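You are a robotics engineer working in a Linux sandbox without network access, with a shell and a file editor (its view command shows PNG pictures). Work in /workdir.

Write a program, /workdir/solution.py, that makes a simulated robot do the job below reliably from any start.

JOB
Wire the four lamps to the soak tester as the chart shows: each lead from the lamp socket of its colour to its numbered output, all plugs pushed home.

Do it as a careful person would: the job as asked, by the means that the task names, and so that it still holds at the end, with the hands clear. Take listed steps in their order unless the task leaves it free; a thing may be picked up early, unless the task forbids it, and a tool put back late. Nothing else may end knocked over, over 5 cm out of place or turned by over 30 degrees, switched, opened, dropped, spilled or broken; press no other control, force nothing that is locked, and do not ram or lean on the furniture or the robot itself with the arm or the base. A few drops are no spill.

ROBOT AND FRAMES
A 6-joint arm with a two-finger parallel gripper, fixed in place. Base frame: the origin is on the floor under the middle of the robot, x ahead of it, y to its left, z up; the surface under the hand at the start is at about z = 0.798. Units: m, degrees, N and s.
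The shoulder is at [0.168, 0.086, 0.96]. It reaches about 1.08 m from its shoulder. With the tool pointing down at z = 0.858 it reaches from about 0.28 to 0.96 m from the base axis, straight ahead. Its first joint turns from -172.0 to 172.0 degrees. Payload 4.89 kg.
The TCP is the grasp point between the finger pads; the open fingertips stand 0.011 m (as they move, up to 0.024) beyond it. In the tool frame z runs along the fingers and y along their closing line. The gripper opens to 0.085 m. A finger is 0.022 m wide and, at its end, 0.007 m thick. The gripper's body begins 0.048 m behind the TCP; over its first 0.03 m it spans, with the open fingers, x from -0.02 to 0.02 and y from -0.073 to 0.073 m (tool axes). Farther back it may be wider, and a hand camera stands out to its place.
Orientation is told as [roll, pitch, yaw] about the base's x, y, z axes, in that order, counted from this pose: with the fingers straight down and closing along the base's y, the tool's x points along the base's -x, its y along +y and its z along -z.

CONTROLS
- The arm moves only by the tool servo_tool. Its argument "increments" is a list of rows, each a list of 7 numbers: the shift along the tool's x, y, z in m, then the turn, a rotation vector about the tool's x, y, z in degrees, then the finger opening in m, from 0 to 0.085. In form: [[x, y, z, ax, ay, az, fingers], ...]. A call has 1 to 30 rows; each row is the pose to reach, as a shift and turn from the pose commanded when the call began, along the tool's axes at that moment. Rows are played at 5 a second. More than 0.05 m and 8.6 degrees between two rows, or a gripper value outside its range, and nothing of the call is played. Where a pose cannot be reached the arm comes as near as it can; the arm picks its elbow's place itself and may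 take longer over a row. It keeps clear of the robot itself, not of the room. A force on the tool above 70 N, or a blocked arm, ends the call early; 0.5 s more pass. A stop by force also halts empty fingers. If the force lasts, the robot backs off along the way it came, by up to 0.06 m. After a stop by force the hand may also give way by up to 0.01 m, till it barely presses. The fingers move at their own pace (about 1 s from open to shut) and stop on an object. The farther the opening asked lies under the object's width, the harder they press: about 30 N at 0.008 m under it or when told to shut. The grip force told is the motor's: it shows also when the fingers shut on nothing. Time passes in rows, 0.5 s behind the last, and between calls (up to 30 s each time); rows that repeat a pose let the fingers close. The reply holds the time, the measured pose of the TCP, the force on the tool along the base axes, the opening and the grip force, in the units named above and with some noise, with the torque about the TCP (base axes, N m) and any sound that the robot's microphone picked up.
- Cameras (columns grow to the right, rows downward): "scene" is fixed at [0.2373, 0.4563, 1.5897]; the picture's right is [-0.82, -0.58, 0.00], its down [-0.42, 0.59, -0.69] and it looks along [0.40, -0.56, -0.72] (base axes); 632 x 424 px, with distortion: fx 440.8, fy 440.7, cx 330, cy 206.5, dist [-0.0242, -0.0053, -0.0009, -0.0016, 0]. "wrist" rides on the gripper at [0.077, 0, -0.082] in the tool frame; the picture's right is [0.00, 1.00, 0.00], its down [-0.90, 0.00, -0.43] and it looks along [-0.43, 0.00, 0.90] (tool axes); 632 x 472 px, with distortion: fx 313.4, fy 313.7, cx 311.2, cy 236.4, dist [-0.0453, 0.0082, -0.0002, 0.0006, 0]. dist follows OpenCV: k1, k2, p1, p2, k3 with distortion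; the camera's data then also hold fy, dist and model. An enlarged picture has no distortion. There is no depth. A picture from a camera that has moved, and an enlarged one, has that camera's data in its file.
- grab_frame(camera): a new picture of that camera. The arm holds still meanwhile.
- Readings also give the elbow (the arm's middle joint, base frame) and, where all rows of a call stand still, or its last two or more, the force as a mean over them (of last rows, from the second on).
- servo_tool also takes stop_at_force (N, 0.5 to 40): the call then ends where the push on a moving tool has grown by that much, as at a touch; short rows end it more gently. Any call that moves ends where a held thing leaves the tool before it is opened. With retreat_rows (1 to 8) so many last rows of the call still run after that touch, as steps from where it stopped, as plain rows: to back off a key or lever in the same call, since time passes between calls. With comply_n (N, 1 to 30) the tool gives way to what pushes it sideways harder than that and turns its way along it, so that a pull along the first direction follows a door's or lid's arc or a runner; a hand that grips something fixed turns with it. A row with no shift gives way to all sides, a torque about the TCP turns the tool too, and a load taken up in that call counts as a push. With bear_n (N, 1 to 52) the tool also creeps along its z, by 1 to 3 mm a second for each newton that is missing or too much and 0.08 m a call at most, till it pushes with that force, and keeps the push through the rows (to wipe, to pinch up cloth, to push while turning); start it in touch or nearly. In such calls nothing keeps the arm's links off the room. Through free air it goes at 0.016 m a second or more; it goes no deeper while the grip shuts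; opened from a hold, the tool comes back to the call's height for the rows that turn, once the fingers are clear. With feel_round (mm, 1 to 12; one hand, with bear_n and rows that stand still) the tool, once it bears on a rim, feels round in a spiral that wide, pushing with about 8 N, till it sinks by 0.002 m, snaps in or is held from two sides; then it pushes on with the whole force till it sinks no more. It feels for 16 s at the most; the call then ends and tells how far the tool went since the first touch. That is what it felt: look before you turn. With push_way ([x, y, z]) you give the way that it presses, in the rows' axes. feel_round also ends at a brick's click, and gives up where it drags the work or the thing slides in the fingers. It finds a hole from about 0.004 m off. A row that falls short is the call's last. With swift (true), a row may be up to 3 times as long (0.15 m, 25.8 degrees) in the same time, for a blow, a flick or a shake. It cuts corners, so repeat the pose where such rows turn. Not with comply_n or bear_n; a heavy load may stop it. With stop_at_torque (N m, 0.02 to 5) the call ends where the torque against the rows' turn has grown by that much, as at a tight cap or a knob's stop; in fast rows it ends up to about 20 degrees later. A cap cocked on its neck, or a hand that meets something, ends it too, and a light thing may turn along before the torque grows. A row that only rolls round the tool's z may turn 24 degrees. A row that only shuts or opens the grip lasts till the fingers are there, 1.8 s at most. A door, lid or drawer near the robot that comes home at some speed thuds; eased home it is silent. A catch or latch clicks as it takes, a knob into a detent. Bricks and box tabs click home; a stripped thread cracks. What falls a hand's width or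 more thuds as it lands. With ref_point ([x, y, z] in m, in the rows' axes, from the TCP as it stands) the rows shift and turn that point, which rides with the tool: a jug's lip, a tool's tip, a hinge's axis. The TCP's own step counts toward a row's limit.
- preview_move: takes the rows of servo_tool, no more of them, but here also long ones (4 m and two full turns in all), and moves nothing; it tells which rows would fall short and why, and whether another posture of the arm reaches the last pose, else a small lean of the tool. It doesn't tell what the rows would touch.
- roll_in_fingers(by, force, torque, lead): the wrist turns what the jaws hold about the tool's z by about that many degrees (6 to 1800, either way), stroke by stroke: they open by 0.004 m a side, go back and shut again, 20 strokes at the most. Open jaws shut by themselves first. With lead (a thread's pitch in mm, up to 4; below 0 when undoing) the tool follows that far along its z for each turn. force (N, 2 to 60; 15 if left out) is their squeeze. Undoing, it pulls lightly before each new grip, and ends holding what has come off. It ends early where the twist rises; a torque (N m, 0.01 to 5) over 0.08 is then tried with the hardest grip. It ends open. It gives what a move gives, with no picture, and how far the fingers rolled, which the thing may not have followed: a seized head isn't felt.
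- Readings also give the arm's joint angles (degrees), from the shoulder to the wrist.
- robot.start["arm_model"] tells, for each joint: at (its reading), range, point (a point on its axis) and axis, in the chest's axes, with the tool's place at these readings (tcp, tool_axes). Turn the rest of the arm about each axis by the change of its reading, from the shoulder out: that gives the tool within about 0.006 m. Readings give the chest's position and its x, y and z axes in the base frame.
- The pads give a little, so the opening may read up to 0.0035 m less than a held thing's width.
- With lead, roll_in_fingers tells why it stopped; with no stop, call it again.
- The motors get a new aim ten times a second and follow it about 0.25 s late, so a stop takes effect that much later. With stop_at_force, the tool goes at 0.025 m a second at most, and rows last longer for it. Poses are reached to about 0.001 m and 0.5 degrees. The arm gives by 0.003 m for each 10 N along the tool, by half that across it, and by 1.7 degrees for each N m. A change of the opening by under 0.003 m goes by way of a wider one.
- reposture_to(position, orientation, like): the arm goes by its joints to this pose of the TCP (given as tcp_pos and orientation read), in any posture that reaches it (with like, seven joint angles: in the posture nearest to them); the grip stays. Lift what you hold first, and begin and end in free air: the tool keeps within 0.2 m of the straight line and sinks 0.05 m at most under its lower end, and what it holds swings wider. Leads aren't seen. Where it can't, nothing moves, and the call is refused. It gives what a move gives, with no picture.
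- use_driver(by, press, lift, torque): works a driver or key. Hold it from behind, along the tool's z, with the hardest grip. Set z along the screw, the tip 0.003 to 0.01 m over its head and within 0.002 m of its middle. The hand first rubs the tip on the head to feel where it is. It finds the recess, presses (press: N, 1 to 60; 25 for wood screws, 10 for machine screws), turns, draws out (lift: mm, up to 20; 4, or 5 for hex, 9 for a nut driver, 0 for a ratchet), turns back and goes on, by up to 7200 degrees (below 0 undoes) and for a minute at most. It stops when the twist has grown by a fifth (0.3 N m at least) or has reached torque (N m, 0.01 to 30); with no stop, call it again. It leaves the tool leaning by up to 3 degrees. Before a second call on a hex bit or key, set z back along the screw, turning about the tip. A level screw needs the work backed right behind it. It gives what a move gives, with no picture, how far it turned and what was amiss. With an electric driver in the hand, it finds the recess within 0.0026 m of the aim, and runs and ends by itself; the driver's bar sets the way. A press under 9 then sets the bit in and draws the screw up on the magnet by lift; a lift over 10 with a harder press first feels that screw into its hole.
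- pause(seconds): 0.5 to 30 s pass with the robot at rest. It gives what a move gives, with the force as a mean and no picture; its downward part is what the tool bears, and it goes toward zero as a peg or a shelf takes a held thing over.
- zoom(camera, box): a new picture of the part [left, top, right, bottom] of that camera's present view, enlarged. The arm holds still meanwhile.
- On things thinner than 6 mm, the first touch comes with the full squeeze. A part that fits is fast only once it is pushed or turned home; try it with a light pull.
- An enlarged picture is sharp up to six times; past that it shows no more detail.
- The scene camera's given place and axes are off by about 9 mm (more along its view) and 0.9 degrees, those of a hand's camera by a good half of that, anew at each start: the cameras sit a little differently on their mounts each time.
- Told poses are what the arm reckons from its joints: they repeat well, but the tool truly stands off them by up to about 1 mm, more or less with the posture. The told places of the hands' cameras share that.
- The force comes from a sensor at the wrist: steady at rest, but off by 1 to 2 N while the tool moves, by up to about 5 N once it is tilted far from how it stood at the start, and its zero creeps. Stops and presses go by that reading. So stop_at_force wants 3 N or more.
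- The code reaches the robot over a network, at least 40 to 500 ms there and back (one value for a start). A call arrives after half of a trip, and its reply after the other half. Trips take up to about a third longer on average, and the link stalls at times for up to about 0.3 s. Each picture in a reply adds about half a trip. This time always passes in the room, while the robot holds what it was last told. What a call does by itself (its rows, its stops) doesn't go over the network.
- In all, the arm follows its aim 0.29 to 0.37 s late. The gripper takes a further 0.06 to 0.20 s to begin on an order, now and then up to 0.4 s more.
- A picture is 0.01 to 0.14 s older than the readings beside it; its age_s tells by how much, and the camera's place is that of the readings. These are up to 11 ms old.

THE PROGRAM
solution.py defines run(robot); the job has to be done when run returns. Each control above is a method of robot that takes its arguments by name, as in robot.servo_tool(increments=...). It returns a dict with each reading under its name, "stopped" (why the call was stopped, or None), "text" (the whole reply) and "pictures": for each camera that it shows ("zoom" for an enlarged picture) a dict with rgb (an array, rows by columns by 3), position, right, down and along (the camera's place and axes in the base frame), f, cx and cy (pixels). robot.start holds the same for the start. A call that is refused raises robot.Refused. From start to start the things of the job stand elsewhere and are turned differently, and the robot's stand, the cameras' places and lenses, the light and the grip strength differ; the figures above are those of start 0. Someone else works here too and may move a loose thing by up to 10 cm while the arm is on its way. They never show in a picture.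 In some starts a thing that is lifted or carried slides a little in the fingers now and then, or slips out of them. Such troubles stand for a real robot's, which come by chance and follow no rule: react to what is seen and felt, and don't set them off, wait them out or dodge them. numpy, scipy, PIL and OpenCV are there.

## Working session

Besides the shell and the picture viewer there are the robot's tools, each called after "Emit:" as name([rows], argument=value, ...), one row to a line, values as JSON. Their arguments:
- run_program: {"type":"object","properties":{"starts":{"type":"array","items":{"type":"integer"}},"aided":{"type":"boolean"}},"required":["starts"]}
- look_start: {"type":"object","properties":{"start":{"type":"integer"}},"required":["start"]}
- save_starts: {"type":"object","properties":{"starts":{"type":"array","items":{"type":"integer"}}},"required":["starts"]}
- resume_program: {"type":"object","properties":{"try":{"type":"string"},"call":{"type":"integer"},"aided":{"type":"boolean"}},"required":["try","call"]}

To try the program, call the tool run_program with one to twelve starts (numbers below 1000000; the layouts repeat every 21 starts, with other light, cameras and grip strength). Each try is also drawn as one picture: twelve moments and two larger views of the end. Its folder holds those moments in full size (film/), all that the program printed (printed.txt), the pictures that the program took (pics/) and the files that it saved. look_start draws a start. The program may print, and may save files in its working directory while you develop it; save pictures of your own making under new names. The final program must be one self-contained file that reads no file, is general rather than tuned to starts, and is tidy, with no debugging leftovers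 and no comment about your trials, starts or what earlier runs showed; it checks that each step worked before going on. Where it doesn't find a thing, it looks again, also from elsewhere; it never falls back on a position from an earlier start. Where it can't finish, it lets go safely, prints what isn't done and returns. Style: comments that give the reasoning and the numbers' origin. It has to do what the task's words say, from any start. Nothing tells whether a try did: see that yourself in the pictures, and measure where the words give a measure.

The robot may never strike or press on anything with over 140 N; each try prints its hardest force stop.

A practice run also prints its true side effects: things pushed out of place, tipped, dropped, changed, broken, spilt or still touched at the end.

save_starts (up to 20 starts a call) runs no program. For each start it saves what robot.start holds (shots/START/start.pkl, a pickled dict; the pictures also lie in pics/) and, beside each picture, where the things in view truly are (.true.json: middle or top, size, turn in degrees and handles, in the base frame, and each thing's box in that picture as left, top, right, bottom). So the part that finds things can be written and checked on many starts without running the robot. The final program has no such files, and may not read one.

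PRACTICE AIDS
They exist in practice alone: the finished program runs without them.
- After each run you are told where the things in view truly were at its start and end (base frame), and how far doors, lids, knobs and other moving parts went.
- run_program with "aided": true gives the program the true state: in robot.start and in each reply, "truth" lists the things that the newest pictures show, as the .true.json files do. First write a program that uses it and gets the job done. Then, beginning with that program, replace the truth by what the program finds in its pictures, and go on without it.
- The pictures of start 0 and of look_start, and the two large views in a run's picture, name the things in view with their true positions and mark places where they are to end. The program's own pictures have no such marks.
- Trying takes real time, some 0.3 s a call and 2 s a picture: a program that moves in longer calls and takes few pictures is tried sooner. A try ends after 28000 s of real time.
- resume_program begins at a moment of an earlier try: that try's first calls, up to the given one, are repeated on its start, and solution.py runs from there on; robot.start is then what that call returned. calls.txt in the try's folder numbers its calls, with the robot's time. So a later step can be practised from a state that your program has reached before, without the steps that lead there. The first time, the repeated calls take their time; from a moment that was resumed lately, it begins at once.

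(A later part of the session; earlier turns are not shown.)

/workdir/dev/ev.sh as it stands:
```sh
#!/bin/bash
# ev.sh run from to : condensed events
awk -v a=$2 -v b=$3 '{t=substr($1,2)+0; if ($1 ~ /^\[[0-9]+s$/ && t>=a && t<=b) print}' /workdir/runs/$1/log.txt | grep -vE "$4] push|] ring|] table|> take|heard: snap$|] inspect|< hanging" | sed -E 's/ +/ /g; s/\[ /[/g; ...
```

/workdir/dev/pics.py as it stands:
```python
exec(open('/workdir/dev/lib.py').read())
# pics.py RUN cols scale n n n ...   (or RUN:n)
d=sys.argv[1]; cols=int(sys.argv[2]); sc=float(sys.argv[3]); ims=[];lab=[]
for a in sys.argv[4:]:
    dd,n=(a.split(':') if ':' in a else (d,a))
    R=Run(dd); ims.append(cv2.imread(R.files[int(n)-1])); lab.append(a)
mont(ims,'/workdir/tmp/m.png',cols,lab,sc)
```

```bash
cd /workdir && dev/ev.sh 019_start11 1009 1068 "zzzz|"; python3 dev/pics.py 019_start11 3 0.9 78 79 80 85 86 87
```

```text
[1009s c505 p76] > wire 11
[1014s c508 p77] > pick Grip(c=[-0.185 0.286 -0.049] pin=[-0.988 -0.153 0.] cost=1.6 sl43) 11
[1021s c511 p78] pick sees (c=[-0.185 0.287 -0.046] pin=[-0.973 0.015 -0.23] s=0.93) ['c=[-0.184 0.286 -0.047] yaw=178 tilt=90']
[1027s c514 p78] closed 0.0147 [0.34 -0.09 0.54]
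[1027s c514 p78] > lay 11 0
[1055s c522 p79] > plug_in 11
[1056s c524 p80] held: slide -0.7 depth 3.6 y -0.1 tilt 13.3
[1056s c524 p80] PRINT Output 4: the plug sits badly in the fingers.
[1059s c525 p80] > set_down
[1068s c530 p80] SOUND heard: thud, thud
[1068s c530 p80] > fetch_from_lamps 11
```

View /workdir/tmp/m.png

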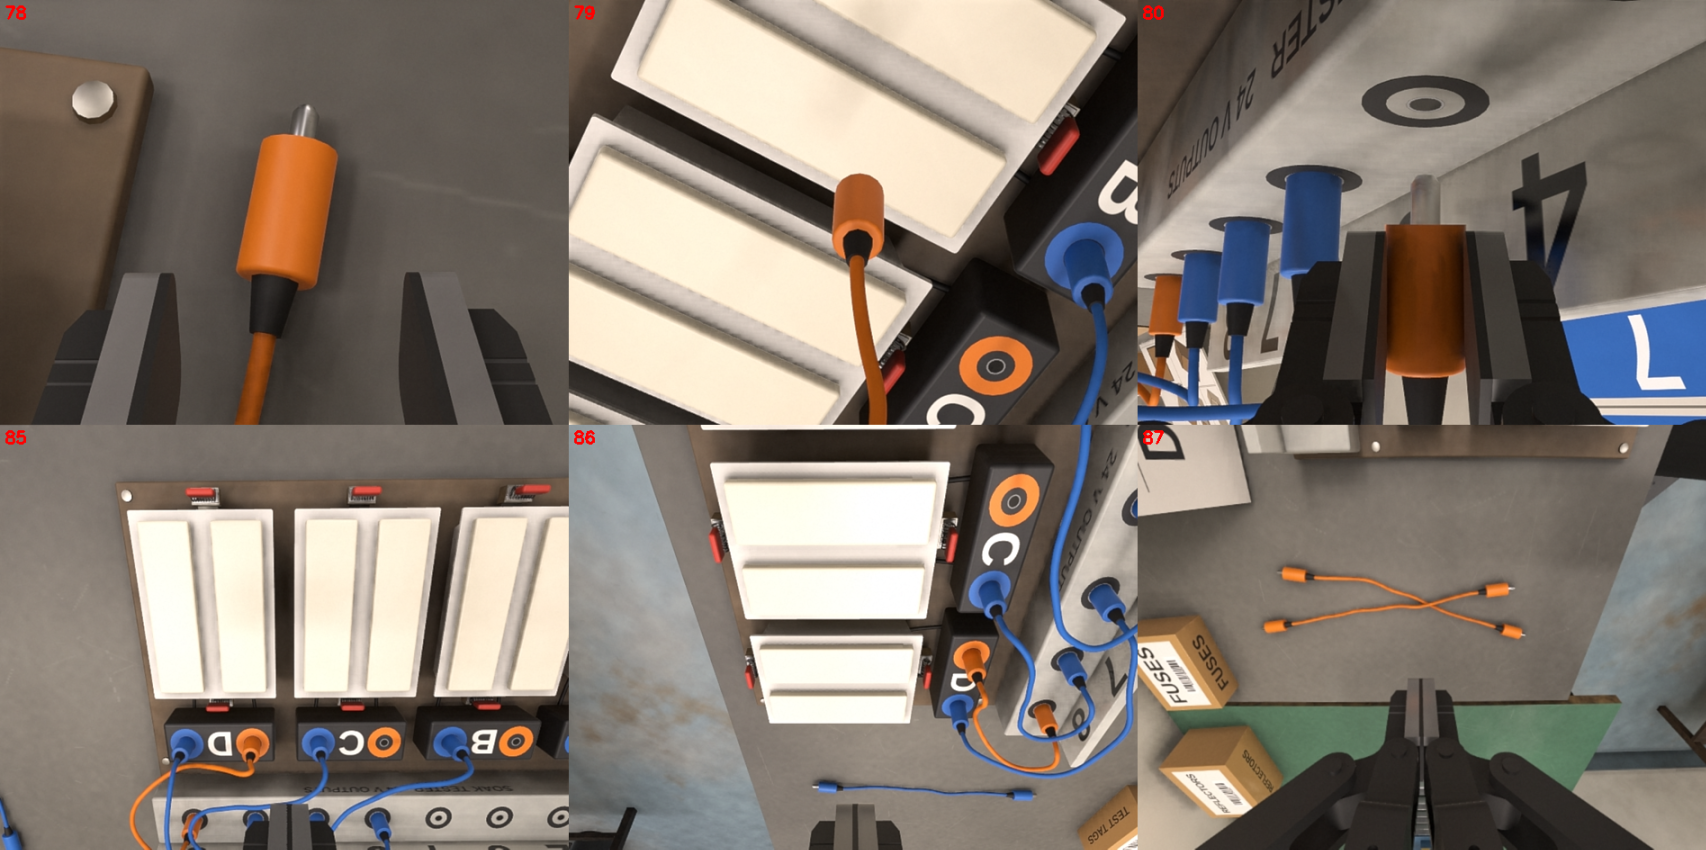

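```bash
cd /workdir && for s in 4 16; do echo == $s; grep -E "STOP|thud" runs/019_start$s/log.txt | cut -c1-110 | head -12; done; dev/ev.sh 019_start4 20 760 "] side|] cords|heard: pop$|" 150
```

```text
== 4
[4082s c2414 p629] STOP stopped in row 12: the held thing left the tool; the commanded pose is now the measure
[4082s c2414 p629] SOUND heard: thud
[7651s c4596 p1246] SOUND heard: thud, thud
[7994s c4782 p1287] SOUND heard: thud, thud
[9015s c5364 p1418] STOP stopped in row 5: the held thing left the tool; the commanded pose is now the measure
[9981s c5952 p1577] STOP stopped in row 5: the force on the tool passed its limit at 70 N (the readings are fr
[10074s c6012 p1591] STOP stopped in row 5: the force on the tool passed its limit at 70 N (the readings are f
== 16
[2812s c1803 p238] SOUND heard: thud, thud
[5350s c3727 p756] SOUND heard: thud
[10562s c7782 p1964] STOP stopped in row 2: the force on the tool passed its limit at 70 N (the readings are f
[20s c16 p6] CHART {10: 0, 8: 1, 9: 2, 12: 3, 11: 4, 14: 5, 15: 6, 13: 7} [0.218 -0.003 -0.056] -7.3805
[20s c16 p6] > wire 15
[25s c19 p7] > pick Grip(c=[-0.082 0.312 -0.049] pin=[-0.998 0.068 0.] cost=0.0 sl40) 15
[31s c22 p8] pick sees (c=[-0.082 0.311 -0.049] pin=[-0.998 0.07 0.] s=1.00) ['c=[-0.08 0.31 -0.048] yaw=176 tilt=90']
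[37s c25 p8] closed 0.0148 [0.96 -0.33 4.17]
[37s c25 p8] > lay 15 0
[65s c33 p9] > plug_in 15
[66s c35 p10] held: slide -0.9 depth 1.3 y 0.3 tilt -1.9
[83s c46 p11] top []
[83s c46 p11] PRINT Output 8: the free end cannot be gripped where it lies.
[89s c50 p11] > unplug 15
[98s c55 p11] closed 0.0148 [-0.05 -0.17 0.09]
[100s c56 p11] > lay 15 1
[126s c64 p12] > plug_in 15
[127s c66 p13] held: slide -1.0 depth 0.1 y 0.2 tilt -3.0
[144s c77 p14] top ['c=[-0.081 -0.208 0.019] yaw=314 tilt=90']
[149s c80 p15] PRINT Output 8: the free end cannot be gripped where it lies.
[155s c84 p15] > unplug 15
[163s c89 p15] closed 0.0148 [-0.68 -0.86 0.53]
[165s c90 p15] > lay 15 2
[191s c98 p16] > plug_in 15
[193s c100 p17] held: slide -0.8 depth -0.0 y 0.0 tilt -3.3
[209s c110 p18] top ['c=[-0.087 -0.17 0.019] yaw=311 tilt=90']
[214s c113 p19] PRINT Output 8: the free end cannot be gripped where it lies.
[220s c117 p19] > unplug 15
[228s c122 p19] closed 0.0148 [-1.19 -0.87 0.27]
[230s c123 p19] > lay 15 3
[256s c131 p20] > plug_in 15
[257s c133 p21] held: slide -0.4 depth 0.6 y 0.5 tilt -0.5
[274s c144 p22] top ['c=[-0.068 -0.19 0.019] yaw=302 tilt=92']
[279s c147 p23] > pick Grip(c=[-0.068 -0.189 0.019] pin=[-0.586 0.809 -0.041] cost=0.0 sl40) 6 .
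[284s c150 p24] pick sees (c=[-0.068 -0.189 0.019] pin=[-0.571 0.821 0.007] s=0.81) ['c=[-0.068 -0.19 0.019] yaw=122 tilt=92']
[290s c153 p24] closed 0.0148 [-0.22 -0.69 0.38]
[295s c155 p24] > plug_in 6
[297s c157 p25] held: slide -0.6 depth 0.2 y 0.1 tilt -0.2
[310s c165 p25] > wire 14
[314s c168 p26] > pick Grip(c=[-0.196 -0.337 -0.049] pin=[-0.997 -0.081 0.] cost=0.0 sl40) 14
[320s c171 p27] pick sees (c=[-0.195 -0.337 -0.049] pin=[-0.998 -0.062 0.] s=0.96) ['c=[-0.195 -0.337 -0.047] yaw=4 tilt=90']
[326s c174 p27] closed 0.0148 [0.07 0.71 2.9]
[326s c174 p27] > lay 14 0
[352s c182 p28] > plug_in 14
[354s c184 p29] held: slide -1.8 depth 0.7 y 0.2 tilt -2.7
[372s c195 p30] top []
[372s c195 p30] PRINT Output 7: the free end cannot be gripped where it lies.
[377s c199 p30] > unplug 14
[386s c204 p30] closed 0.0148 [0.2 -0.02 0.18]
[388s c205 p30] > lay 14 1
[414s c213 p31] > plug_in 14
[416s c215 p32] held: slide -1.1 depth 0.9 y 0.5 tilt -5.4
[418s c217 p33] held: slide -0.1 depth 0.2 y 0.4 tilt -1.0
[435s c228 p34] top ['c=[-0.091 -0.204 0.019] yaw=329 tilt=90']
[440s c231 p35] > pick Grip(c=[-0.091 -0.203 0.018] pin=[-0.821 0.569 0.058] cost=0.7 sl40) 5 .
[446s c234 p36] pick sees (c=[-0.091 -0.203 0.018] pin=[-0.85 0.526 0.014] s=0.71) ['c=[-0.091 -0.204 0.019] yaw=149 tilt=90']
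[452s c237 p36] closed 0.0148 [0.15 0.01 -0.07]
[456s c239 p36] > plug_in 5
[458s c241 p37] held: slide -0.6 depth 0.2 y 0.3 tilt -3.5
[470s c248 p37] > wire 13
[474s c251 p38] > pick Grip(c=[-0.115 -0.319 -0.049] pin=[-0.998 -0.059 0.] cost=0.0 sl40) 13
[481s c254 p39] pick sees (c=[-0.114 -0.319 -0.049] pin=[-0.999 -0.045 0.] s=0.98) ['c=[-0.114 -0.319 -0.047] yaw=3 tilt=90']
[486s c257 p39] closed 0.0148 [0.75 -0.15 3.68]
[486s c257 p39] > lay 13 0
[513s c265 p40] > plug_in 13
[515s c267 p41] held: slide -1.1 depth 1.3 y -0.1 tilt -2.0
[530s c277 p42] top ['c=[-0.105 -0.111 -0.031] yaw=348 tilt=57']
[535s c280 p43] PRINT Output 6: the free end cannot be gripped where it lies.
[541s c284 p43] > unplug 13
[549s c289 p43] closed 0.0151 [0.52 -0.26 -0.13]
[551s c290 p43] > lay 13 1
[577s c298 p44] > plug_in 13
[578s c300 p45] held: slide -0.8 depth -0.3 y 0.0 tilt -4.1
[580s c302 p46] held: slide -0.2 depth 0.1 y 0.3 tilt -1.9
[598s c313 p47] top ['c=[-0.094 -0.076 0.021] yaw=327 tilt=77']
[603s c316 p48] PRINT Output 6: the free end cannot be gripped where it lies.
[608s c320 p48] > unplug 13
[616s c325 p48] closed 0.0148 [-0.31 -0.59 -0.09]
[618s c326 p48] > lay 13 2
[644s c334 p49] > plug_in 13
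[646s c336 p50] held: slide -0.5 depth -1.4 y 0.3 tilt -0.7
[662s c347 p51] top ['c=[-0.101 -0.047 0.02] yaw=310 tilt=86']
[668s c350 p52] > pick Grip(c=[-0.101 -0.046 0.019] pin=[-0.607 0.793 -0.039] cost=0.0 sl40) 7 .
[674s c353 p53] pick sees (c=[-0.102 -0.046 0.019] pin=[-0.629 0.774 -0.07] s=0.66) ['c=[-0.101 -0.047 0.02] yaw=130 tilt=86']
[680s c356 p53] closed 0.0148 [0.54 -0.16 0.23]
[684s c358 p53] > plug_in 7
[686s c360 p54] held: slide -1.2 depth -0.4 y 0.2 tilt -2.9
[699s c368 p54] > wire 12
[704s c371 p55] > pick Grip(c=[0.147 -0.396 -0.049] pin=[0.995 0.102 0.] cost=0.0 sl40) 12
[709s c374 p56] pick sees (c=[0.147 -0.396 -0.049] pin=[0.995 0.099 0.] s=1.00) []
[715s c377 p56] closed 0.0148 [0.14 0.51 0.62]
[715s c377 p56] > lay 12 0
[743s c385 p57] > plug_in 12
[744s c387 p58] held: slide -1.8 depth 0.9 y 0.3 tilt -2.8
```

```bash
cd /workdir && dev/ev.sh 019_start4 1150 1750 "] side|] cords|heard: pop$|] closed 0.014|> plug_in|> lay |" 200
```

```text
[1153s c615 p100] pick sees (c=[-0.043 0.43 -0.049] pin=[-0.975 0.222 0.] s=0.96) []
[1188s c628 p102] held: slide -1.6 depth 3.5 y -0.2 tilt 6.3
[1190s c630 p103] held: slide 0.6 depth 0.4 y 0.2 tilt 0.8
[1205s c640 p104] top ['c=[-0.074 0.067 0.022] yaw=144 tilt=74']
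[1216s c649 p107] PRINT Output 3: the free end cannot be gripped where it lies.
[1222s c653 p107] > unplug 10
[1259s c669 p109] held: slide -1.0 depth -0.9 y 0.1 tilt -4.7
[1261s c671 p110] held: slide -0.1 depth 0.5 y 0.4 tilt -0.5
[1278s c682 p111] top ['c=[-0.056 0.097 0.018] yaw=155 tilt=90']
[1284s c685 p112] > pick Grip(c=[-0.055 0.098 0.018] pin=[-0.915 0.398 -0.062] cost=0.0 sl40) 0 .
[1290s c688 p113] pick sees (c=[-0.056 0.098 0.018] pin=[-0.894 0.447 0.045] s=0.77) ['c=[-0.056 0.097 0.018] yaw=155 tilt=90']
[1302s c695 p114] held: slide -0.6 depth -0.4 y 0.2 tilt -5.1
[1304s c697 p115] held: slide 0.2 depth -0.0 y 0.2 tilt 1.2
[1315s c704 p115] > wire 9
[1334s c717 p119] > lay_out orange [0.543 0.201 0.739]
[1344s c723 p121] > lay_out orange [0.543 0.321 0.739]
[1354s c729 p123] > lay_out orange [0.547 -0.519 0.739]
[1365s c735 p125] > lay_out orange [0.547 -0.639 0.739]
[1375s c741 p127] PRINT Output 2: no loose orange lead can be had.
[1381s c745 p127] > fetch_from_lamps 9
[1386s c748 p128] top ['c=[-0.041 0.034 -0.028] yaw=81 tilt=43']
[1396s c754 p130] top ['c=[-0.041 0.034 -0.028] yaw=81 tilt=43']
[1407s c763 p133] > lay_out orange [0.444 -0.04 0.806]
[1418s c769 p135] > lay_out orange [0.446 -0.28 0.806]
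[1450s c789 p141] > lay_out orange [0.543 0.201 0.739]
[1461s c795 p143] > lay_out orange [0.543 0.321 0.739]
[1470s c801 p145] > lay_out orange [0.547 -0.519 0.739]
[1482s c807 p147] > lay_out orange [0.547 -0.639 0.739]
[1491s c813 p149] PRINT Output 2: no loose orange lead can be had.
[1497s c817 p149] > fetch_from_lamps 9
[1502s c820 p150] top ['c=[-0.041 0.034 -0.028] yaw=81 tilt=43']
[1512s c826 p152] top ['c=[-0.041 0.034 -0.028] yaw=81 tilt=43']
[1523s c835 p155] > lay_out orange [0.444 -0.04 0.806]
[1534s c841 p157] > lay_out orange [0.446 -0.28 0.806]
[1566s c861 p163] > lay_out orange [0.543 0.201 0.739]
[1577s c867 p165] > lay_out orange [0.543 0.321 0.739]
[1587s c873 p167] > lay_out orange [0.547 -0.519 0.739]
[1598s c879 p169] > lay_out orange [0.547 -0.639 0.739]
[1608s c885 p171] PRINT Output 2: no loose orange lead can be had.
[1614s c889 p171] > fetch_from_lamps 9
[1618s c892 p172] top ['c=[-0.041 0.034 -0.028] yaw=81 tilt=43']
[1629s c898 p174] top ['c=[-0.041 0.034 -0.028] yaw=81 tilt=43']
[1640s c907 p177] > lay_out orange [0.444 -0.04 0.806]
[1650s c913 p179] > lay_out orange [0.446 -0.28 0.806]
[1682s c933 p185] > lay_out orange [0.543 0.201 0.739]
[1692s c939 p187] > lay_out orange [0.543 0.321 0.739]
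[1702s c945 p189] > lay_out orange [0.547 -0.519 0.739]
[1713s c951 p191] > lay_out orange [0.547 -0.639 0.739]
[1723s c957 p193] PRINT Output 2: no loose orange lead can be had.
[1729s c961 p193] > fetch_from_lamps 9
[1734s c964 p194] top ['c=[-0.041 0.034 -0.028] yaw=81 tilt=43']
[1747s c973 p197] top ['c=[-0.041 0.034 -0.028] yaw=81 tilt=43']
```

```bash
cd /workdir && dev/ev.sh 019_start4 820 1155 "] side|] cords|heard: pop$|> plug_in|" 160; python3 dev/pics.py 019_start4 3 0.9 116 128 129 134 135 104
```

```text
[843s c437 p66] held: slide 1.3 depth 2.1 y 0.0 tilt 13.2
[843s c437 p66] PRINT Output 4: the plug sits badly in the fingers.
[844s c438 p66] > set_down
[853s c443 p66] > fetch_from_lamps 11
[857s c446 p67] top ['c=[-0.088 0.031 0.024] yaw=148 tilt=63', 'c=[-0.165 0.003 -0.037] yaw=169 tilt=93']
[870s c455 p70] top ['c=[-0.088 0.031 0.024] yaw=148 tilt=63', 'c=[-0.165 0.003 -0.037] yaw=169 tilt=93']
[876s c458 p71] > lay_out orange [0.444 -0.04 0.806]
[886s c464 p73] > lay_out orange [0.446 -0.28 0.806]
[904s c474 p76] > pick Grip(c=[-0.14 0.373 -0.049] pin=[-0.99 0.14 0.] cost=0.0 sl40) 11
[910s c477 p77] pick sees (c=[-0.139 0.374 -0.049] pin=[-0.99 0.139 0.] s=0.98) ['c=[-0.138 0.373 -0.048] yaw=172 tilt=90']
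[915s c480 p77] closed 0.0148 [-0.3 0.87 2.27]
[915s c480 p77] > lay 11 1
[944s c490 p79] held: slide -0.9 depth 1.0 y 0.2 tilt -0.3
[961s c501 p80] top ['c=[-0.088 0.031 0.024] yaw=148 tilt=62', 'c=[-0.165 0.003 -0.037] yaw=169 tilt=93', 'c=[-0.067 0.044 0.02] yaw=305 tilt=82']
[966s c504 p81] > pick Grip(c=[-0.067 0.045 0.02] pin=[-0.54 0.813 -0.217] cost=0.0 sl40) 4 .
[971s c507 p82] pick sees (c=[-0.067 0.046 0.021] pin=[-0.517 0.841 -0.161] s=0.76) ['c=[-0.088 0.031 0.024] yaw=148 tilt=62', 'c=[-0.067 0.044 0.02] yaw=125 ti
[971s c507 p82] PRINT Output 4: there is no room for the fingers at the orange plug.
[981s c514 p83] top ['c=[-0.088 0.031 0.024] yaw=148 tilt=62', 'c=[-0.165 0.003 -0.037] yaw=169 tilt=93', 'c=[-0.067 0.044 0.02] yaw=305 tilt=82']
[986s c517 p84] > pick Grip(c=[-0.067 0.045 0.02] pin=[-0.542 0.813 -0.213] cost=0.0 sl40) 4 .
[991s c520 p85] pick sees (c=[-0.067 0.046 0.02] pin=[-0.506 0.855 -0.114] s=0.88) ['c=[-0.088 0.031 0.024] yaw=148 tilt=62', 'c=[-0.067 0.044 0.02] yaw=125 til
[991s c520 p85] PRINT Output 4: there is no room for the fingers at the orange plug.
[1001s c527 p86] top ['c=[-0.088 0.031 0.024] yaw=148 tilt=62', 'c=[-0.165 0.003 -0.037] yaw=169 tilt=93', 'c=[-0.067 0.044 0.02] yaw=305 tilt=82']
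[1006s c530 p87] > nudge (c=[-0.068 0.045 0.02] pin=[-0.544 0.812 -0.214] s=0.68) [. .] 11
[1006s c530 p87] > pinch [0.507 -0.11 0.833] [[-0.083 0.997 -0.]
[1015s c535 p87] closed 0.0 [0.02 0.38 0.25]
[1015s c535 p87] PRINT Output 4: the fingers missed the cord.
[1025s c542 p88] top ['c=[-0.089 0.03 0.024] yaw=147 tilt=61', 'c=[-0.165 0.003 -0.037] yaw=169 tilt=93', 'c=[-0.073 0.039 0.02] yaw=309 tilt=83']
[1035s c551 p91] > nudge (c=[-0.074 0.04 0.02] pin=[-0.564 0.816 -0.129] s=0.76) [. .] 11
[1035s c551 p91] > pinch [0.506 -0.11 0.835] [[-0.188 0.982 -0.]
[1044s c556 p91] closed 0.0 [0.13 0.59 -0.15]
[1044s c556 p91] PRINT Output 4: the fingers missed the cord.
[1050s c560 p91] > unplug 11
[1058s c565 p91] closed 0.0148 [0.08 0.08 0.56]
[1060s c566 p91] > lay 11 2
[1089s c576 p93] held: slide -0.5 depth 0.6 y 0.6 tilt -1.0
[1105s c586 p94] top ['c=[-0.088 0.031 0.024] yaw=147 tilt=63', 'c=[-0.165 0.003 -0.037] yaw=169 tilt=93', 'c=[-0.089 0.074 0.021] yaw=308 tilt=79']
[1113s c592 p96] > pick Grip(c=[-0.089 0.075 0.02] pin=[-0.59 0.764 -0.263] cost=0.0 sl40) 4 .
[1118s c595 p97] pick sees (c=[-0.089 0.076 0.02] pin=[-0.574 0.795 -0.197] s=0.70) ['c=[-0.089 0.074 0.021] yaw=128 tilt=79']
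[1124s c598 p97] closed 0.0148 [0.03 -0.5 0.33]
[1131s c602 p98] held: slide -0.9 depth -0.3 y 0.2 tilt -3.4
[1142s c609 p98] > wire 10
[1147s c612 p99] > pick Grip(c=[-0.043 0.43 -0.049] pin=[-0.974 0.228 0.] cost=0.0 sl40) 10
[1153s c615 p100] pick sees (c=[-0.043 0.43 -0.049] pin=[-0.975 0.222 0.] s=0.96) []
```

View /workdir/tmp/m.png

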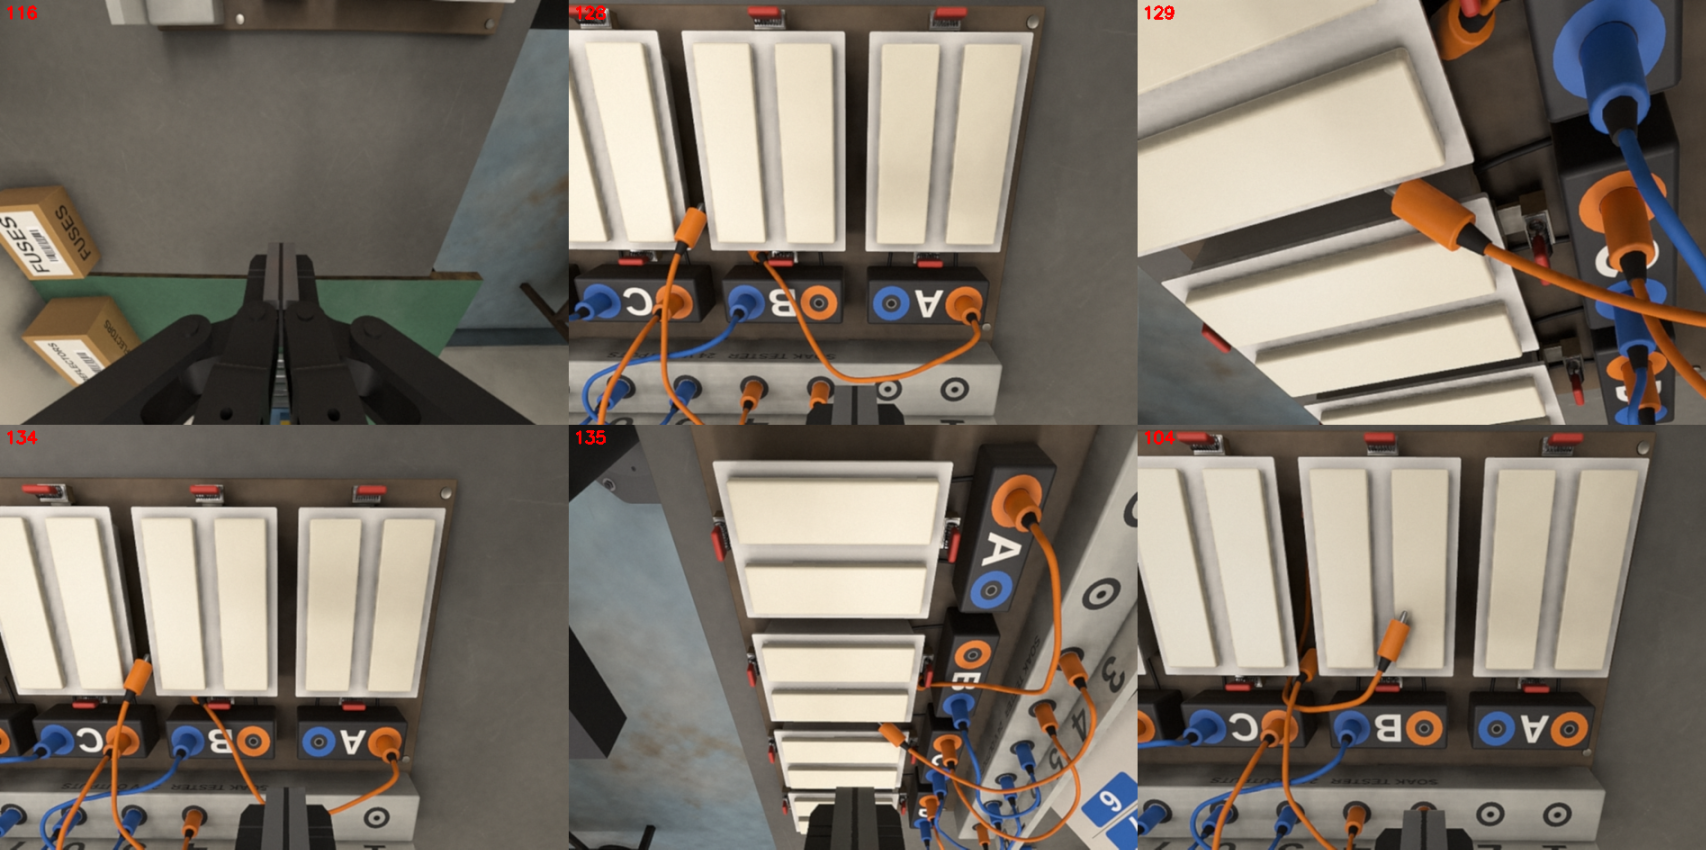

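```bash
cd /workdir && for s in 16 17 10 3; do echo == $s; dev/ev.sh 019_start$s 20 2900 "] side|] cords|heard: pop$|] closed 0.014|> plug_in|> lay |] held|] top|pick|cannot be gripped|> unplug|lay_out|fetch_from|" 130 | head -32; done
```

```text
== 16
[102s c65 p14] PREVIEW row 2 (row 2: the arm would meet the robot's body; short by 0.005 m and 0.0 degrees; no clear posture reach
[103s c67 p14] > wire 14
[189s c119 p23] > wire 13
[249s c152 p29] > nudge (c=[-0.121 -0.122 0.007] pin=[-0.878 0.194 -0.438] s=0.77) [. .] 13
[249s c152 p29] > pinch [0.146 -0.484 0.829] [[-0.45 0.893 -0.]
[259s c157 p29] closed 0.0077 [-0.2 -0.64 3.75]
[284s c177 p31] closed 0.015 [0.55 -0.53 0.22]
[398s c244 p41] PREVIEW row 17 (row 17: the arm would meet the robot's body; short by 0.012 m and 0.0 degrees; another posture of 
[398s c244 p41] PRINT Output 6: the way is not clear.
[400s c245 p41] > set_down
[423s c263 p44] PREVIEW row 17 (row 17: the arm would meet the robot's body; short by 0.017 m and 0.0 degrees; no clear posture re
[423s c263 p44] PRINT Output 6: the way is not clear.
[424s c264 p44] > set_down
[447s c282 p47] PREVIEW row 19 (row 19: the arm would meet the robot's body; short by 0.017 m and 0.0 degrees; another posture of 
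[447s c282 p47] PRINT Output 6: the way is not clear.
[448s c283 p47] > set_down
[472s c301 p50] PREVIEW row 17 (row 17: the arm would meet the robot's body; short by 0.014 m and 0.0 degrees; another posture of 
[472s c301 p50] PRINT Output 6: the way is not clear.
[473s c302 p50] > set_down
[658s c412 p63] PREVIEW row 17 (row 17: the arm would meet the robot's body; short by 0.014 m and 0.0 degrees; another posture of 
[658s c412 p63] PRINT Output 6: the way is not clear.
[659s c413 p63] > set_down
[681s c431 p66] PREVIEW row 18 (row 18: the arm would meet the robot's body; short by 0.014 m and 0.0 degrees; another posture of 
[681s c431 p66] PRINT Output 6: the way is not clear.
[682s c432 p66] > set_down
[705s c450 p69] PREVIEW row 17 (row 17: the arm would meet the robot's body; short by 0.014 m and 0.0 degrees; another posture of 
[705s c450 p69] PRINT Output 6: the way is not clear.
[706s c451 p69] > set_down
[730s c469 p72] PREVIEW row 17 (row 17: the arm would meet the robot's body; short by 0.016 m and 0.0 degrees; another posture of 
[730s c469 p72] PRINT Output 6: the way is not clear.
[731s c470 p72] > set_down
[922s c584 p86] REACH ["out of reach, approached as far as the arm can: row 1 (row 1: the arm would meet the robot's body; short b
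== 17
[20s c16 p6] CHART {10: 0, 8: 1, 9: 2, 12: 3, 11: 4, 14: 5, 15: 6, 13: 7} [0.223 0.036 -0.056] 3.7015
[20s c16 p6] > wire 15
[172s c95 p17] > wire 14
[249s c133 p24] PRINT Output 7: the fingers landed on something.
[295s c163 p29] > wire 13
[522s c282 p46] > wire 12
[604s c327 p53] closed 0.0151 [-1.06 -1.25 0.66]
[688s c374 p61] > wire 11
[785s c425 p69] > wire 10
[950s c515 p83] > wire 9
[963s c522 p85] REACH ['out of reach, approached as far as the arm can: row 3 (row 3: joint 6 at its end (1 is at the shoulder); s
[963s c522 p85] PRINT Output 2: a move ended early: out of reach.
[980s c533 p87] REACH ['out of reach, approached as far as the arm can: row 3 (row 3: joint 6 at its end (1 is at the shoulder); s
[980s c533 p87] PRINT Output 2: a move ended early: out of reach.
[1022s c560 p94] > pinch [0.692 0.235 0.762] [[-0.998 0.062 -0.]
[1031s c564 p94] PRINT Output 2: the fingers landed on something.
[1106s c613 p108] > pinch [0.687 0.234 0.762] [[-0.999 -0.047 -0.]
[1114s c617 p108] PRINT Output 2: the fingers landed on something.
[1189s c666 p122] > pinch [0.694 0.234 0.762] [[-0.997 0.074 -0.]
[1198s c670 p122] PRINT Output 2: the fingers landed on something.
[1273s c719 p136] > pinch [0.691 0.234 0.762] [[-1. 0.031 -0.]
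[1282s c723 p136] PRINT Output 2: the fingers landed on something.
[1356s c772 p150] > pinch [0.69 0.234 0.762] [[-1. 0.001 -0.]
[1365s c776 p150] PRINT Output 2: the fingers landed on something.
[1439s c825 p164] > pinch [0.692 0.234 0.762] [[-1. 0.01 -0.]
[1448s c829 p164] PRINT Output 2: the fingers landed on something.
[1524s c878 p178] > pinch [0.693 0.234 0.762] [[-1. 0.027 -0.]
[1533s c882 p178] PRINT Output 2: the fingers landed on something.
[1608s c931 p192] > pinch [0.686 0.234 0.762] [[-0.996 -0.093 -0.]
[1617s c935 p192] PRINT Output 2: the fingers landed on something.
[1693s c984 p206] > pinch [0.692 0.234 0.762] [[-0.999 0.051 -0.]
[1702s c988 p206] PRINT Output 2: the fingers landed on something.
== 10
[20s c16 p6] CHART {10: 0, 8: 1, 9: 2, 12: 3, 11: 4, 14: 5, 15: 6, 13: 7} [0.211 -0.071 -0.056] 3.2689
[20s c16 p6] > wire 15
[93s c54 p11] closed 0.0151 [-0.5 -2.07 0.6]
[156s c88 p15] closed 0.0151 [-0.68 -2.39 -0.41]
[237s c133 p22] > wire 14
[310s c172 p27] closed 0.0151 [-0.46 -2.18 0.11]
[516s c284 p43] > wire 13
[587s c320 p50] PRINT Output 6: there is no room for the fingers at the blue plug.
[614s c339 p52] closed 0.0151 [0.12 -1.29 0.11]
[758s c419 p64] > wire 12
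[842s c462 p72] PRINT Output 5: the plug sits badly in the fingers.
[844s c463 p72] > set_down
[1081s c601 p91] > wire 11
[1097s c611 p93] PREVIEW row 16, 17, 18, 19 (row 16: the arm would meet the robot's body; short by 0.015 m and 0.0 degrees; anothe
[1276s c709 p107] > nudge (c=[-0.096 0.116 0.01] pin=[-0.758 0.379 -0.532] s=0.65) [. .] 11
[1276s c709 p107] > pinch [0.41 0.258 0.83] [[-0.975 -0.22 -0.]
[1287s c714 p107] closed 0.0076 [0.18 -0.25 1.18]
[1332s c743 p111] > wire 10
[1348s c753 p113] PREVIEW row 16, 17, 18, 19 (row 16: the arm would meet the robot's body; short by 0.03 m and 0.0 degrees; anothe
[1348s c754 p113] PREVIEW row 15, 16, 17, 18 (row 15: the arm would meet the robot's body; short by 0.018 m and 0.0 degrees; anoth
[1430s c799 p120] > wire 9
[1456s c817 p124] PREVIEW row 10, 11 (row 10: the arm would meet the robot's body; short by 0.004 m and 0.0 degrees; no clear post
[1456s c818 p124] PREVIEW row 10, 11 (row 10: the arm would meet the robot's body; short by 0.004 m and 0.0 degrees; no clear post
[1456s c819 p124] PREVIEW row 10, 11 (row 10: the arm would meet the robot's body; short by 0.004 m and 0.0 degrees; no clear post
[1456s c820 p124] PREVIEW row 12 (row 12: the arm would meet the robot's body; short by 0.033 m and 0.0 degrees; no clear posture 
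[1456s c821 p124] PREVIEW row 12 (row 12: the arm would meet the robot's body; short by 0.033 m and 0.0 degrees; no clear posture 
[1456s c822 p124] PREVIEW row 12 (row 12: the arm would meet the robot's body; short by 0.033 m and 0.0 degrees; no clear posture 
[1456s c823 p124] PREVIEW row 13 (row 13: the arm would meet the robot's body; short by 0.029 m and 0.0 degrees; no clear posture 
[1456s c824 p124] PREVIEW row 13 (row 13: the arm would meet the robot's body; short by 0.029 m and 0.0 degrees; no clear posture 
[1456s c825 p124] PREVIEW row 13 (row 13: the arm would meet the robot's body; short by 0.029 m and 0.0 degrees; no clear posture 
[1456s c825 p124] PRINT Output 2: no clear way to lift the lead.
[1460s c826 p124] > set_down
== 3
[203s c112 p19] > nudge (c=[-0.09 -0.122 0.01] pin=[-0.462 0.808 0.365] s=0.56) [. .] 15
[203s c112 p19] > pinch [0.476 -0.293 0.83] [[-0.842 0.54 -0.]
[212s c117 p19] STOP stopped in row 1: the force on the tool passed its limit at 70 N 
[212s c117 p19] closed 0.0 [0.7 -0.12 2.83]
[212s c117 p19] PRINT Output 8: the fingers missed the cord.
[235s c136 p24] PRINT Output 8: there is no room for the fingers at the orange plug.
[344s c203 p34] > wire 14
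[598s c338 p52] closed 0.0151 [-4.64 -15.36 -0.02]
[619s c353 p55] > wire 13
[806s c457 p67] PRINT Output 6: the pin does not find the socket.
[808s c458 p67] > set_down
[853s c488 p72] > wire 12
[926s c525 p79] PRINT Output 5: the fingers landed on something.
[948s c540 p82] PRINT Output 5: the fingers landed on something.
[960s c550 p84] > nudge (c=[-0.108 -0.077 0.019] pin=[-0.984 0.157 0.088] s=0.73) [. .] 12
[960s c550 p84] > pinch [0.465 -0.24 0.831] [[-1. 0.02 -0.]
[971s c555 p84] closed 0.0076 [-0.22 0.47 -0.59]
[987s c569 p87] > nudge (c=[-0.109 -0.079 0.019] pin=[-0.987 0.138 0.081] s=0.60) [. .] 12
[987s c569 p87] > pinch [0.465 -0.241 0.83] [[-0.997 -0.082 -0.]
[998s c574 p87] closed 0.0073 [-0.29 -0.07 -0.77]
[1011s c585 p89] > nudge (c=[-0.11 -0.081 0.019] pin=[-0.989 0.101 0.106] s=0.69) [. .] 12
[1011s c585 p89] > pinch [0.462 -0.242 0.83] [[-0.995 -0.1 -0.]
[1022s c590 p89] closed 0.0076 [-0.12 0.69 0.69]
[1304s c750 p109] > wire 11
[1396s c799 p117] > wire 10
[1439s c818 p121] PRINT Output 3: the plug sits badly in the fingers.
[1441s c819 p121] > set_down
[1478s c843 p127] > pinch [0.473 -0.108 0.83] [[-0.879 -0.476 -0.]
[1487s c848 p127] closed 0.0028 [-0.6 -0.15 0.33]
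[1584s c899 p135] closed 0.0028 [-0.13 -0.82 0.41]
[1584s c899 p135] PRINT Output 3: the fingers shut to 2.8 mm, which is no plug.
[1603s c912 p138] PRINT Output 3: there is no room for the fingers at the orange plug.
```

```bash
cd /workdir && dev/ev.sh 019_start16 280 425 "] side|] cords|" 230; echo; dev/ev.sh 019_start17 950 1032 "] side|] cords|" 260; grep -A0 "table" runs/019_start17/log.txt | sed -n 7,10p | cut -c1-300; echo; dev/ev.sh 019_start10 1430 1462 "PREVIEW|" 230; python3 dev/pics.py 019_start17 3 0.8 84 85 88 019_start10:121 019_start10:124 019_start16:41
```

```text
[284s c177 p31] closed 0.015 [0.55 -0.53 0.22]
[286s c178 p31] SOUND heard: pop
[286s c178 p31] > lay 13 1
[310s c186 p32] > plug_in 13
[312s c188 p33] held: slide -0.8 depth -0.5 y -1.5 tilt -4.9
[313s c190 p34] held: slide -0.6 depth 0.1 y -1.1 tilt -2.0
[328s c201 p35] top ['c=[-0.093 -0.076 0.022] yaw=325 tilt=74']
[332s c204 p36] PRINT Output 6: the free end cannot be gripped where it lies.
[337s c208 p36] > unplug 13
[344s c213 p36] closed 0.0147 [1.73 -0.08 0.31]
[346s c214 p36] SOUND heard: pop
[346s c214 p36] > lay 13 2
[370s c222 p37] > plug_in 13
[371s c224 p38] held: slide -0.1 depth -0.6 y -1.3 tilt -0.9
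[384s c234 p39] top ['c=[-0.094 -0.045 0.02] yaw=308 tilt=82']
[389s c237 p40] > pick Grip(c=[-0.095 -0.045 0.02] pin=[-0.567 0.812 -0.139] cost=0.0 sl40) 7 .
[394s c240 p41] pick sees (c=[-0.096 -0.045 0.019] pin=[-0.574 0.802 -0.166] s=0.68) ['c=[-0.094 -0.045 0.02] yaw=128 tilt=82']
[398s c243 p41] closed 0.0147 [-0.04 0.53 0.98]
[398s c244 p41] PREVIEW row 17 (row 17: the arm would meet the robot's body; short by 0.012 m and 0.0 degrees; another posture of the arm reaches the last pose)
[398s c244 p41] PRINT Output 6: the way is not clear.
[400s c245 p41] > set_down
[409s c253 p42] top ['c=[-0.094 -0.044 0.021] yaw=305 tilt=81']
[413s c256 p43] > pick Grip(c=[-0.096 -0.044 0.02] pin=[-0.539 0.812 -0.223] cost=0.0 sl40) 7 .
[418s c259 p44] pick sees (c=[-0.096 -0.043 0.02] pin=[-0.53 0.834 -0.153] s=0.66) ['c=[-0.094 -0.044 0.021] yaw=125 tilt=81']
[423s c262 p44] closed 0.0147 [-0.26 0.48 0.08]
[423s c263 p44] PREVIEW row 17 (row 17: the arm would meet the robot's body; short by 0.017 m and 0.0 degrees; no clear posture reaches the last pose from here; it does with 
[423s c263 p44] PRINT Output 6: the way is not clear.
[424s c264 p44] > set_down

[950s c515 p83] > wire 9
[955s c518 p84] > pick Grip(c=[0.127 0.298 -0.049] pin=[0.976 -0.22 0.] cost=3.7 sl49) 9
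[961s c521 p85] pick sees (c=[0.126 0.298 -0.048] pin=[0.96 0.093 -0.265] s=0.75) ['c=[0.125 0.299 -0.047] yaw=7 tilt=90']
[963s c522 p85] REACH ['out of reach, approached as far as the arm can: row 3 (row 3: joint 6 at its end (1 is at the shoulder); short by 0.005 m and 5.0 degrees)']
[963s c522 p85] PRINT Output 2: a move ended early: out of reach.
[972s c529 p86] > pick Grip(c=[0.126 0.297 -0.049] pin=[0.974 -0.227 0.] cost=3.7 sl49) 9
[978s c532 p87] pick sees (c=[0.126 0.298 -0.048] pin=[0.97 0.101 -0.221] s=0.75) ['c=[0.125 0.299 -0.047] yaw=7 tilt=90']
[980s c533 p87] REACH ['out of reach, approached as far as the arm can: row 3 (row 3: joint 6 at its end (1 is at the shoulder); short by 0.005 m and 5.0 degrees)']
[980s c533 p87] PRINT Output 2: a move ended early: out of reach.
[1003s c550 p91] > lay_out orange [0.645 0.3 0.739]
[1022s c560 p94] > pinch [0.692 0.235 0.762] [[-0.998 0.062 -0.]
[1031s c564 p94] PRINT Output 2: the fingers landed on something.
[526s c285 p47] table [('Plug(c=[ 0.083 -0.385 -0.049] pin=[0.997 0.083 0.   ] s=0.00)', 0.0), ('Plug(c=[-0.212 -0.385 -0.049] pin=[-0.994  0.113  0.   ] s=0.00)', 0.0), ('Plug(c=[ 0.208 -0.419 -0.049] pin=[0.963 0.27  0.   ] s=0.00)', 0.0), ('Plug(c=[-0.071 -0.496 -0.049] pin=[-0.964 -0.267  0.   ]
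--
[693s c377 p62] table [('Plug(c=[-0.162  0.285 -0.049] pin=[-0.954 -0.299  0.   ] s=0.00)', 2.2), ('Plug(c=[ 0.134  0.295 -0.049] pin=[ 0.948 -0.318  0.   ] s=0.00)', 3.7), ('Plug(c=[-0.211  0.377 -0.049] pin=[-0.998 -0.069  0.   ] s=0.00)', 0.0), ('Plug(c=[ 0.085  0.4   -0.049] pin=[0.997 0.08  0. 
--

[1430s c799 p120] > wire 9
[1435s c802 p121] > pick Grip(c=[-0.197 0.281 -0.049] pin=[-0.949 -0.314 0.] cost=3.3 sl40) 9
[1441s c805 p122] pick sees (c=[-0.196 0.285 -0.045] pin=[-0.961 0.161 -0.225] s=0.93) ['c=[-0.196 0.284 -0.046] yaw=168 tilt=90']
[1444s c808 p123] pick sees (c=[-0.196 0.285 -0.049] pin=[-0.978 0.208 0.] s=0.95) ['c=[-0.196 0.284 -0.046] yaw=168 tilt=90']
[1448s c811 p124] pick sees (c=[-0.195 0.285 -0.045] pin=[-0.962 0.161 -0.219] s=0.87) ['c=[-0.196 0.284 -0.046] yaw=168 tilt=90']
[1456s c816 p124] closed 0.0148 [-0.15 0.35 -0.26]
[1456s c816 p124] > lay 9 0
[1456s c825 p124] PRINT Output 2: no clear way to lift the lead.
[1460s c826 p124] > set_down
```

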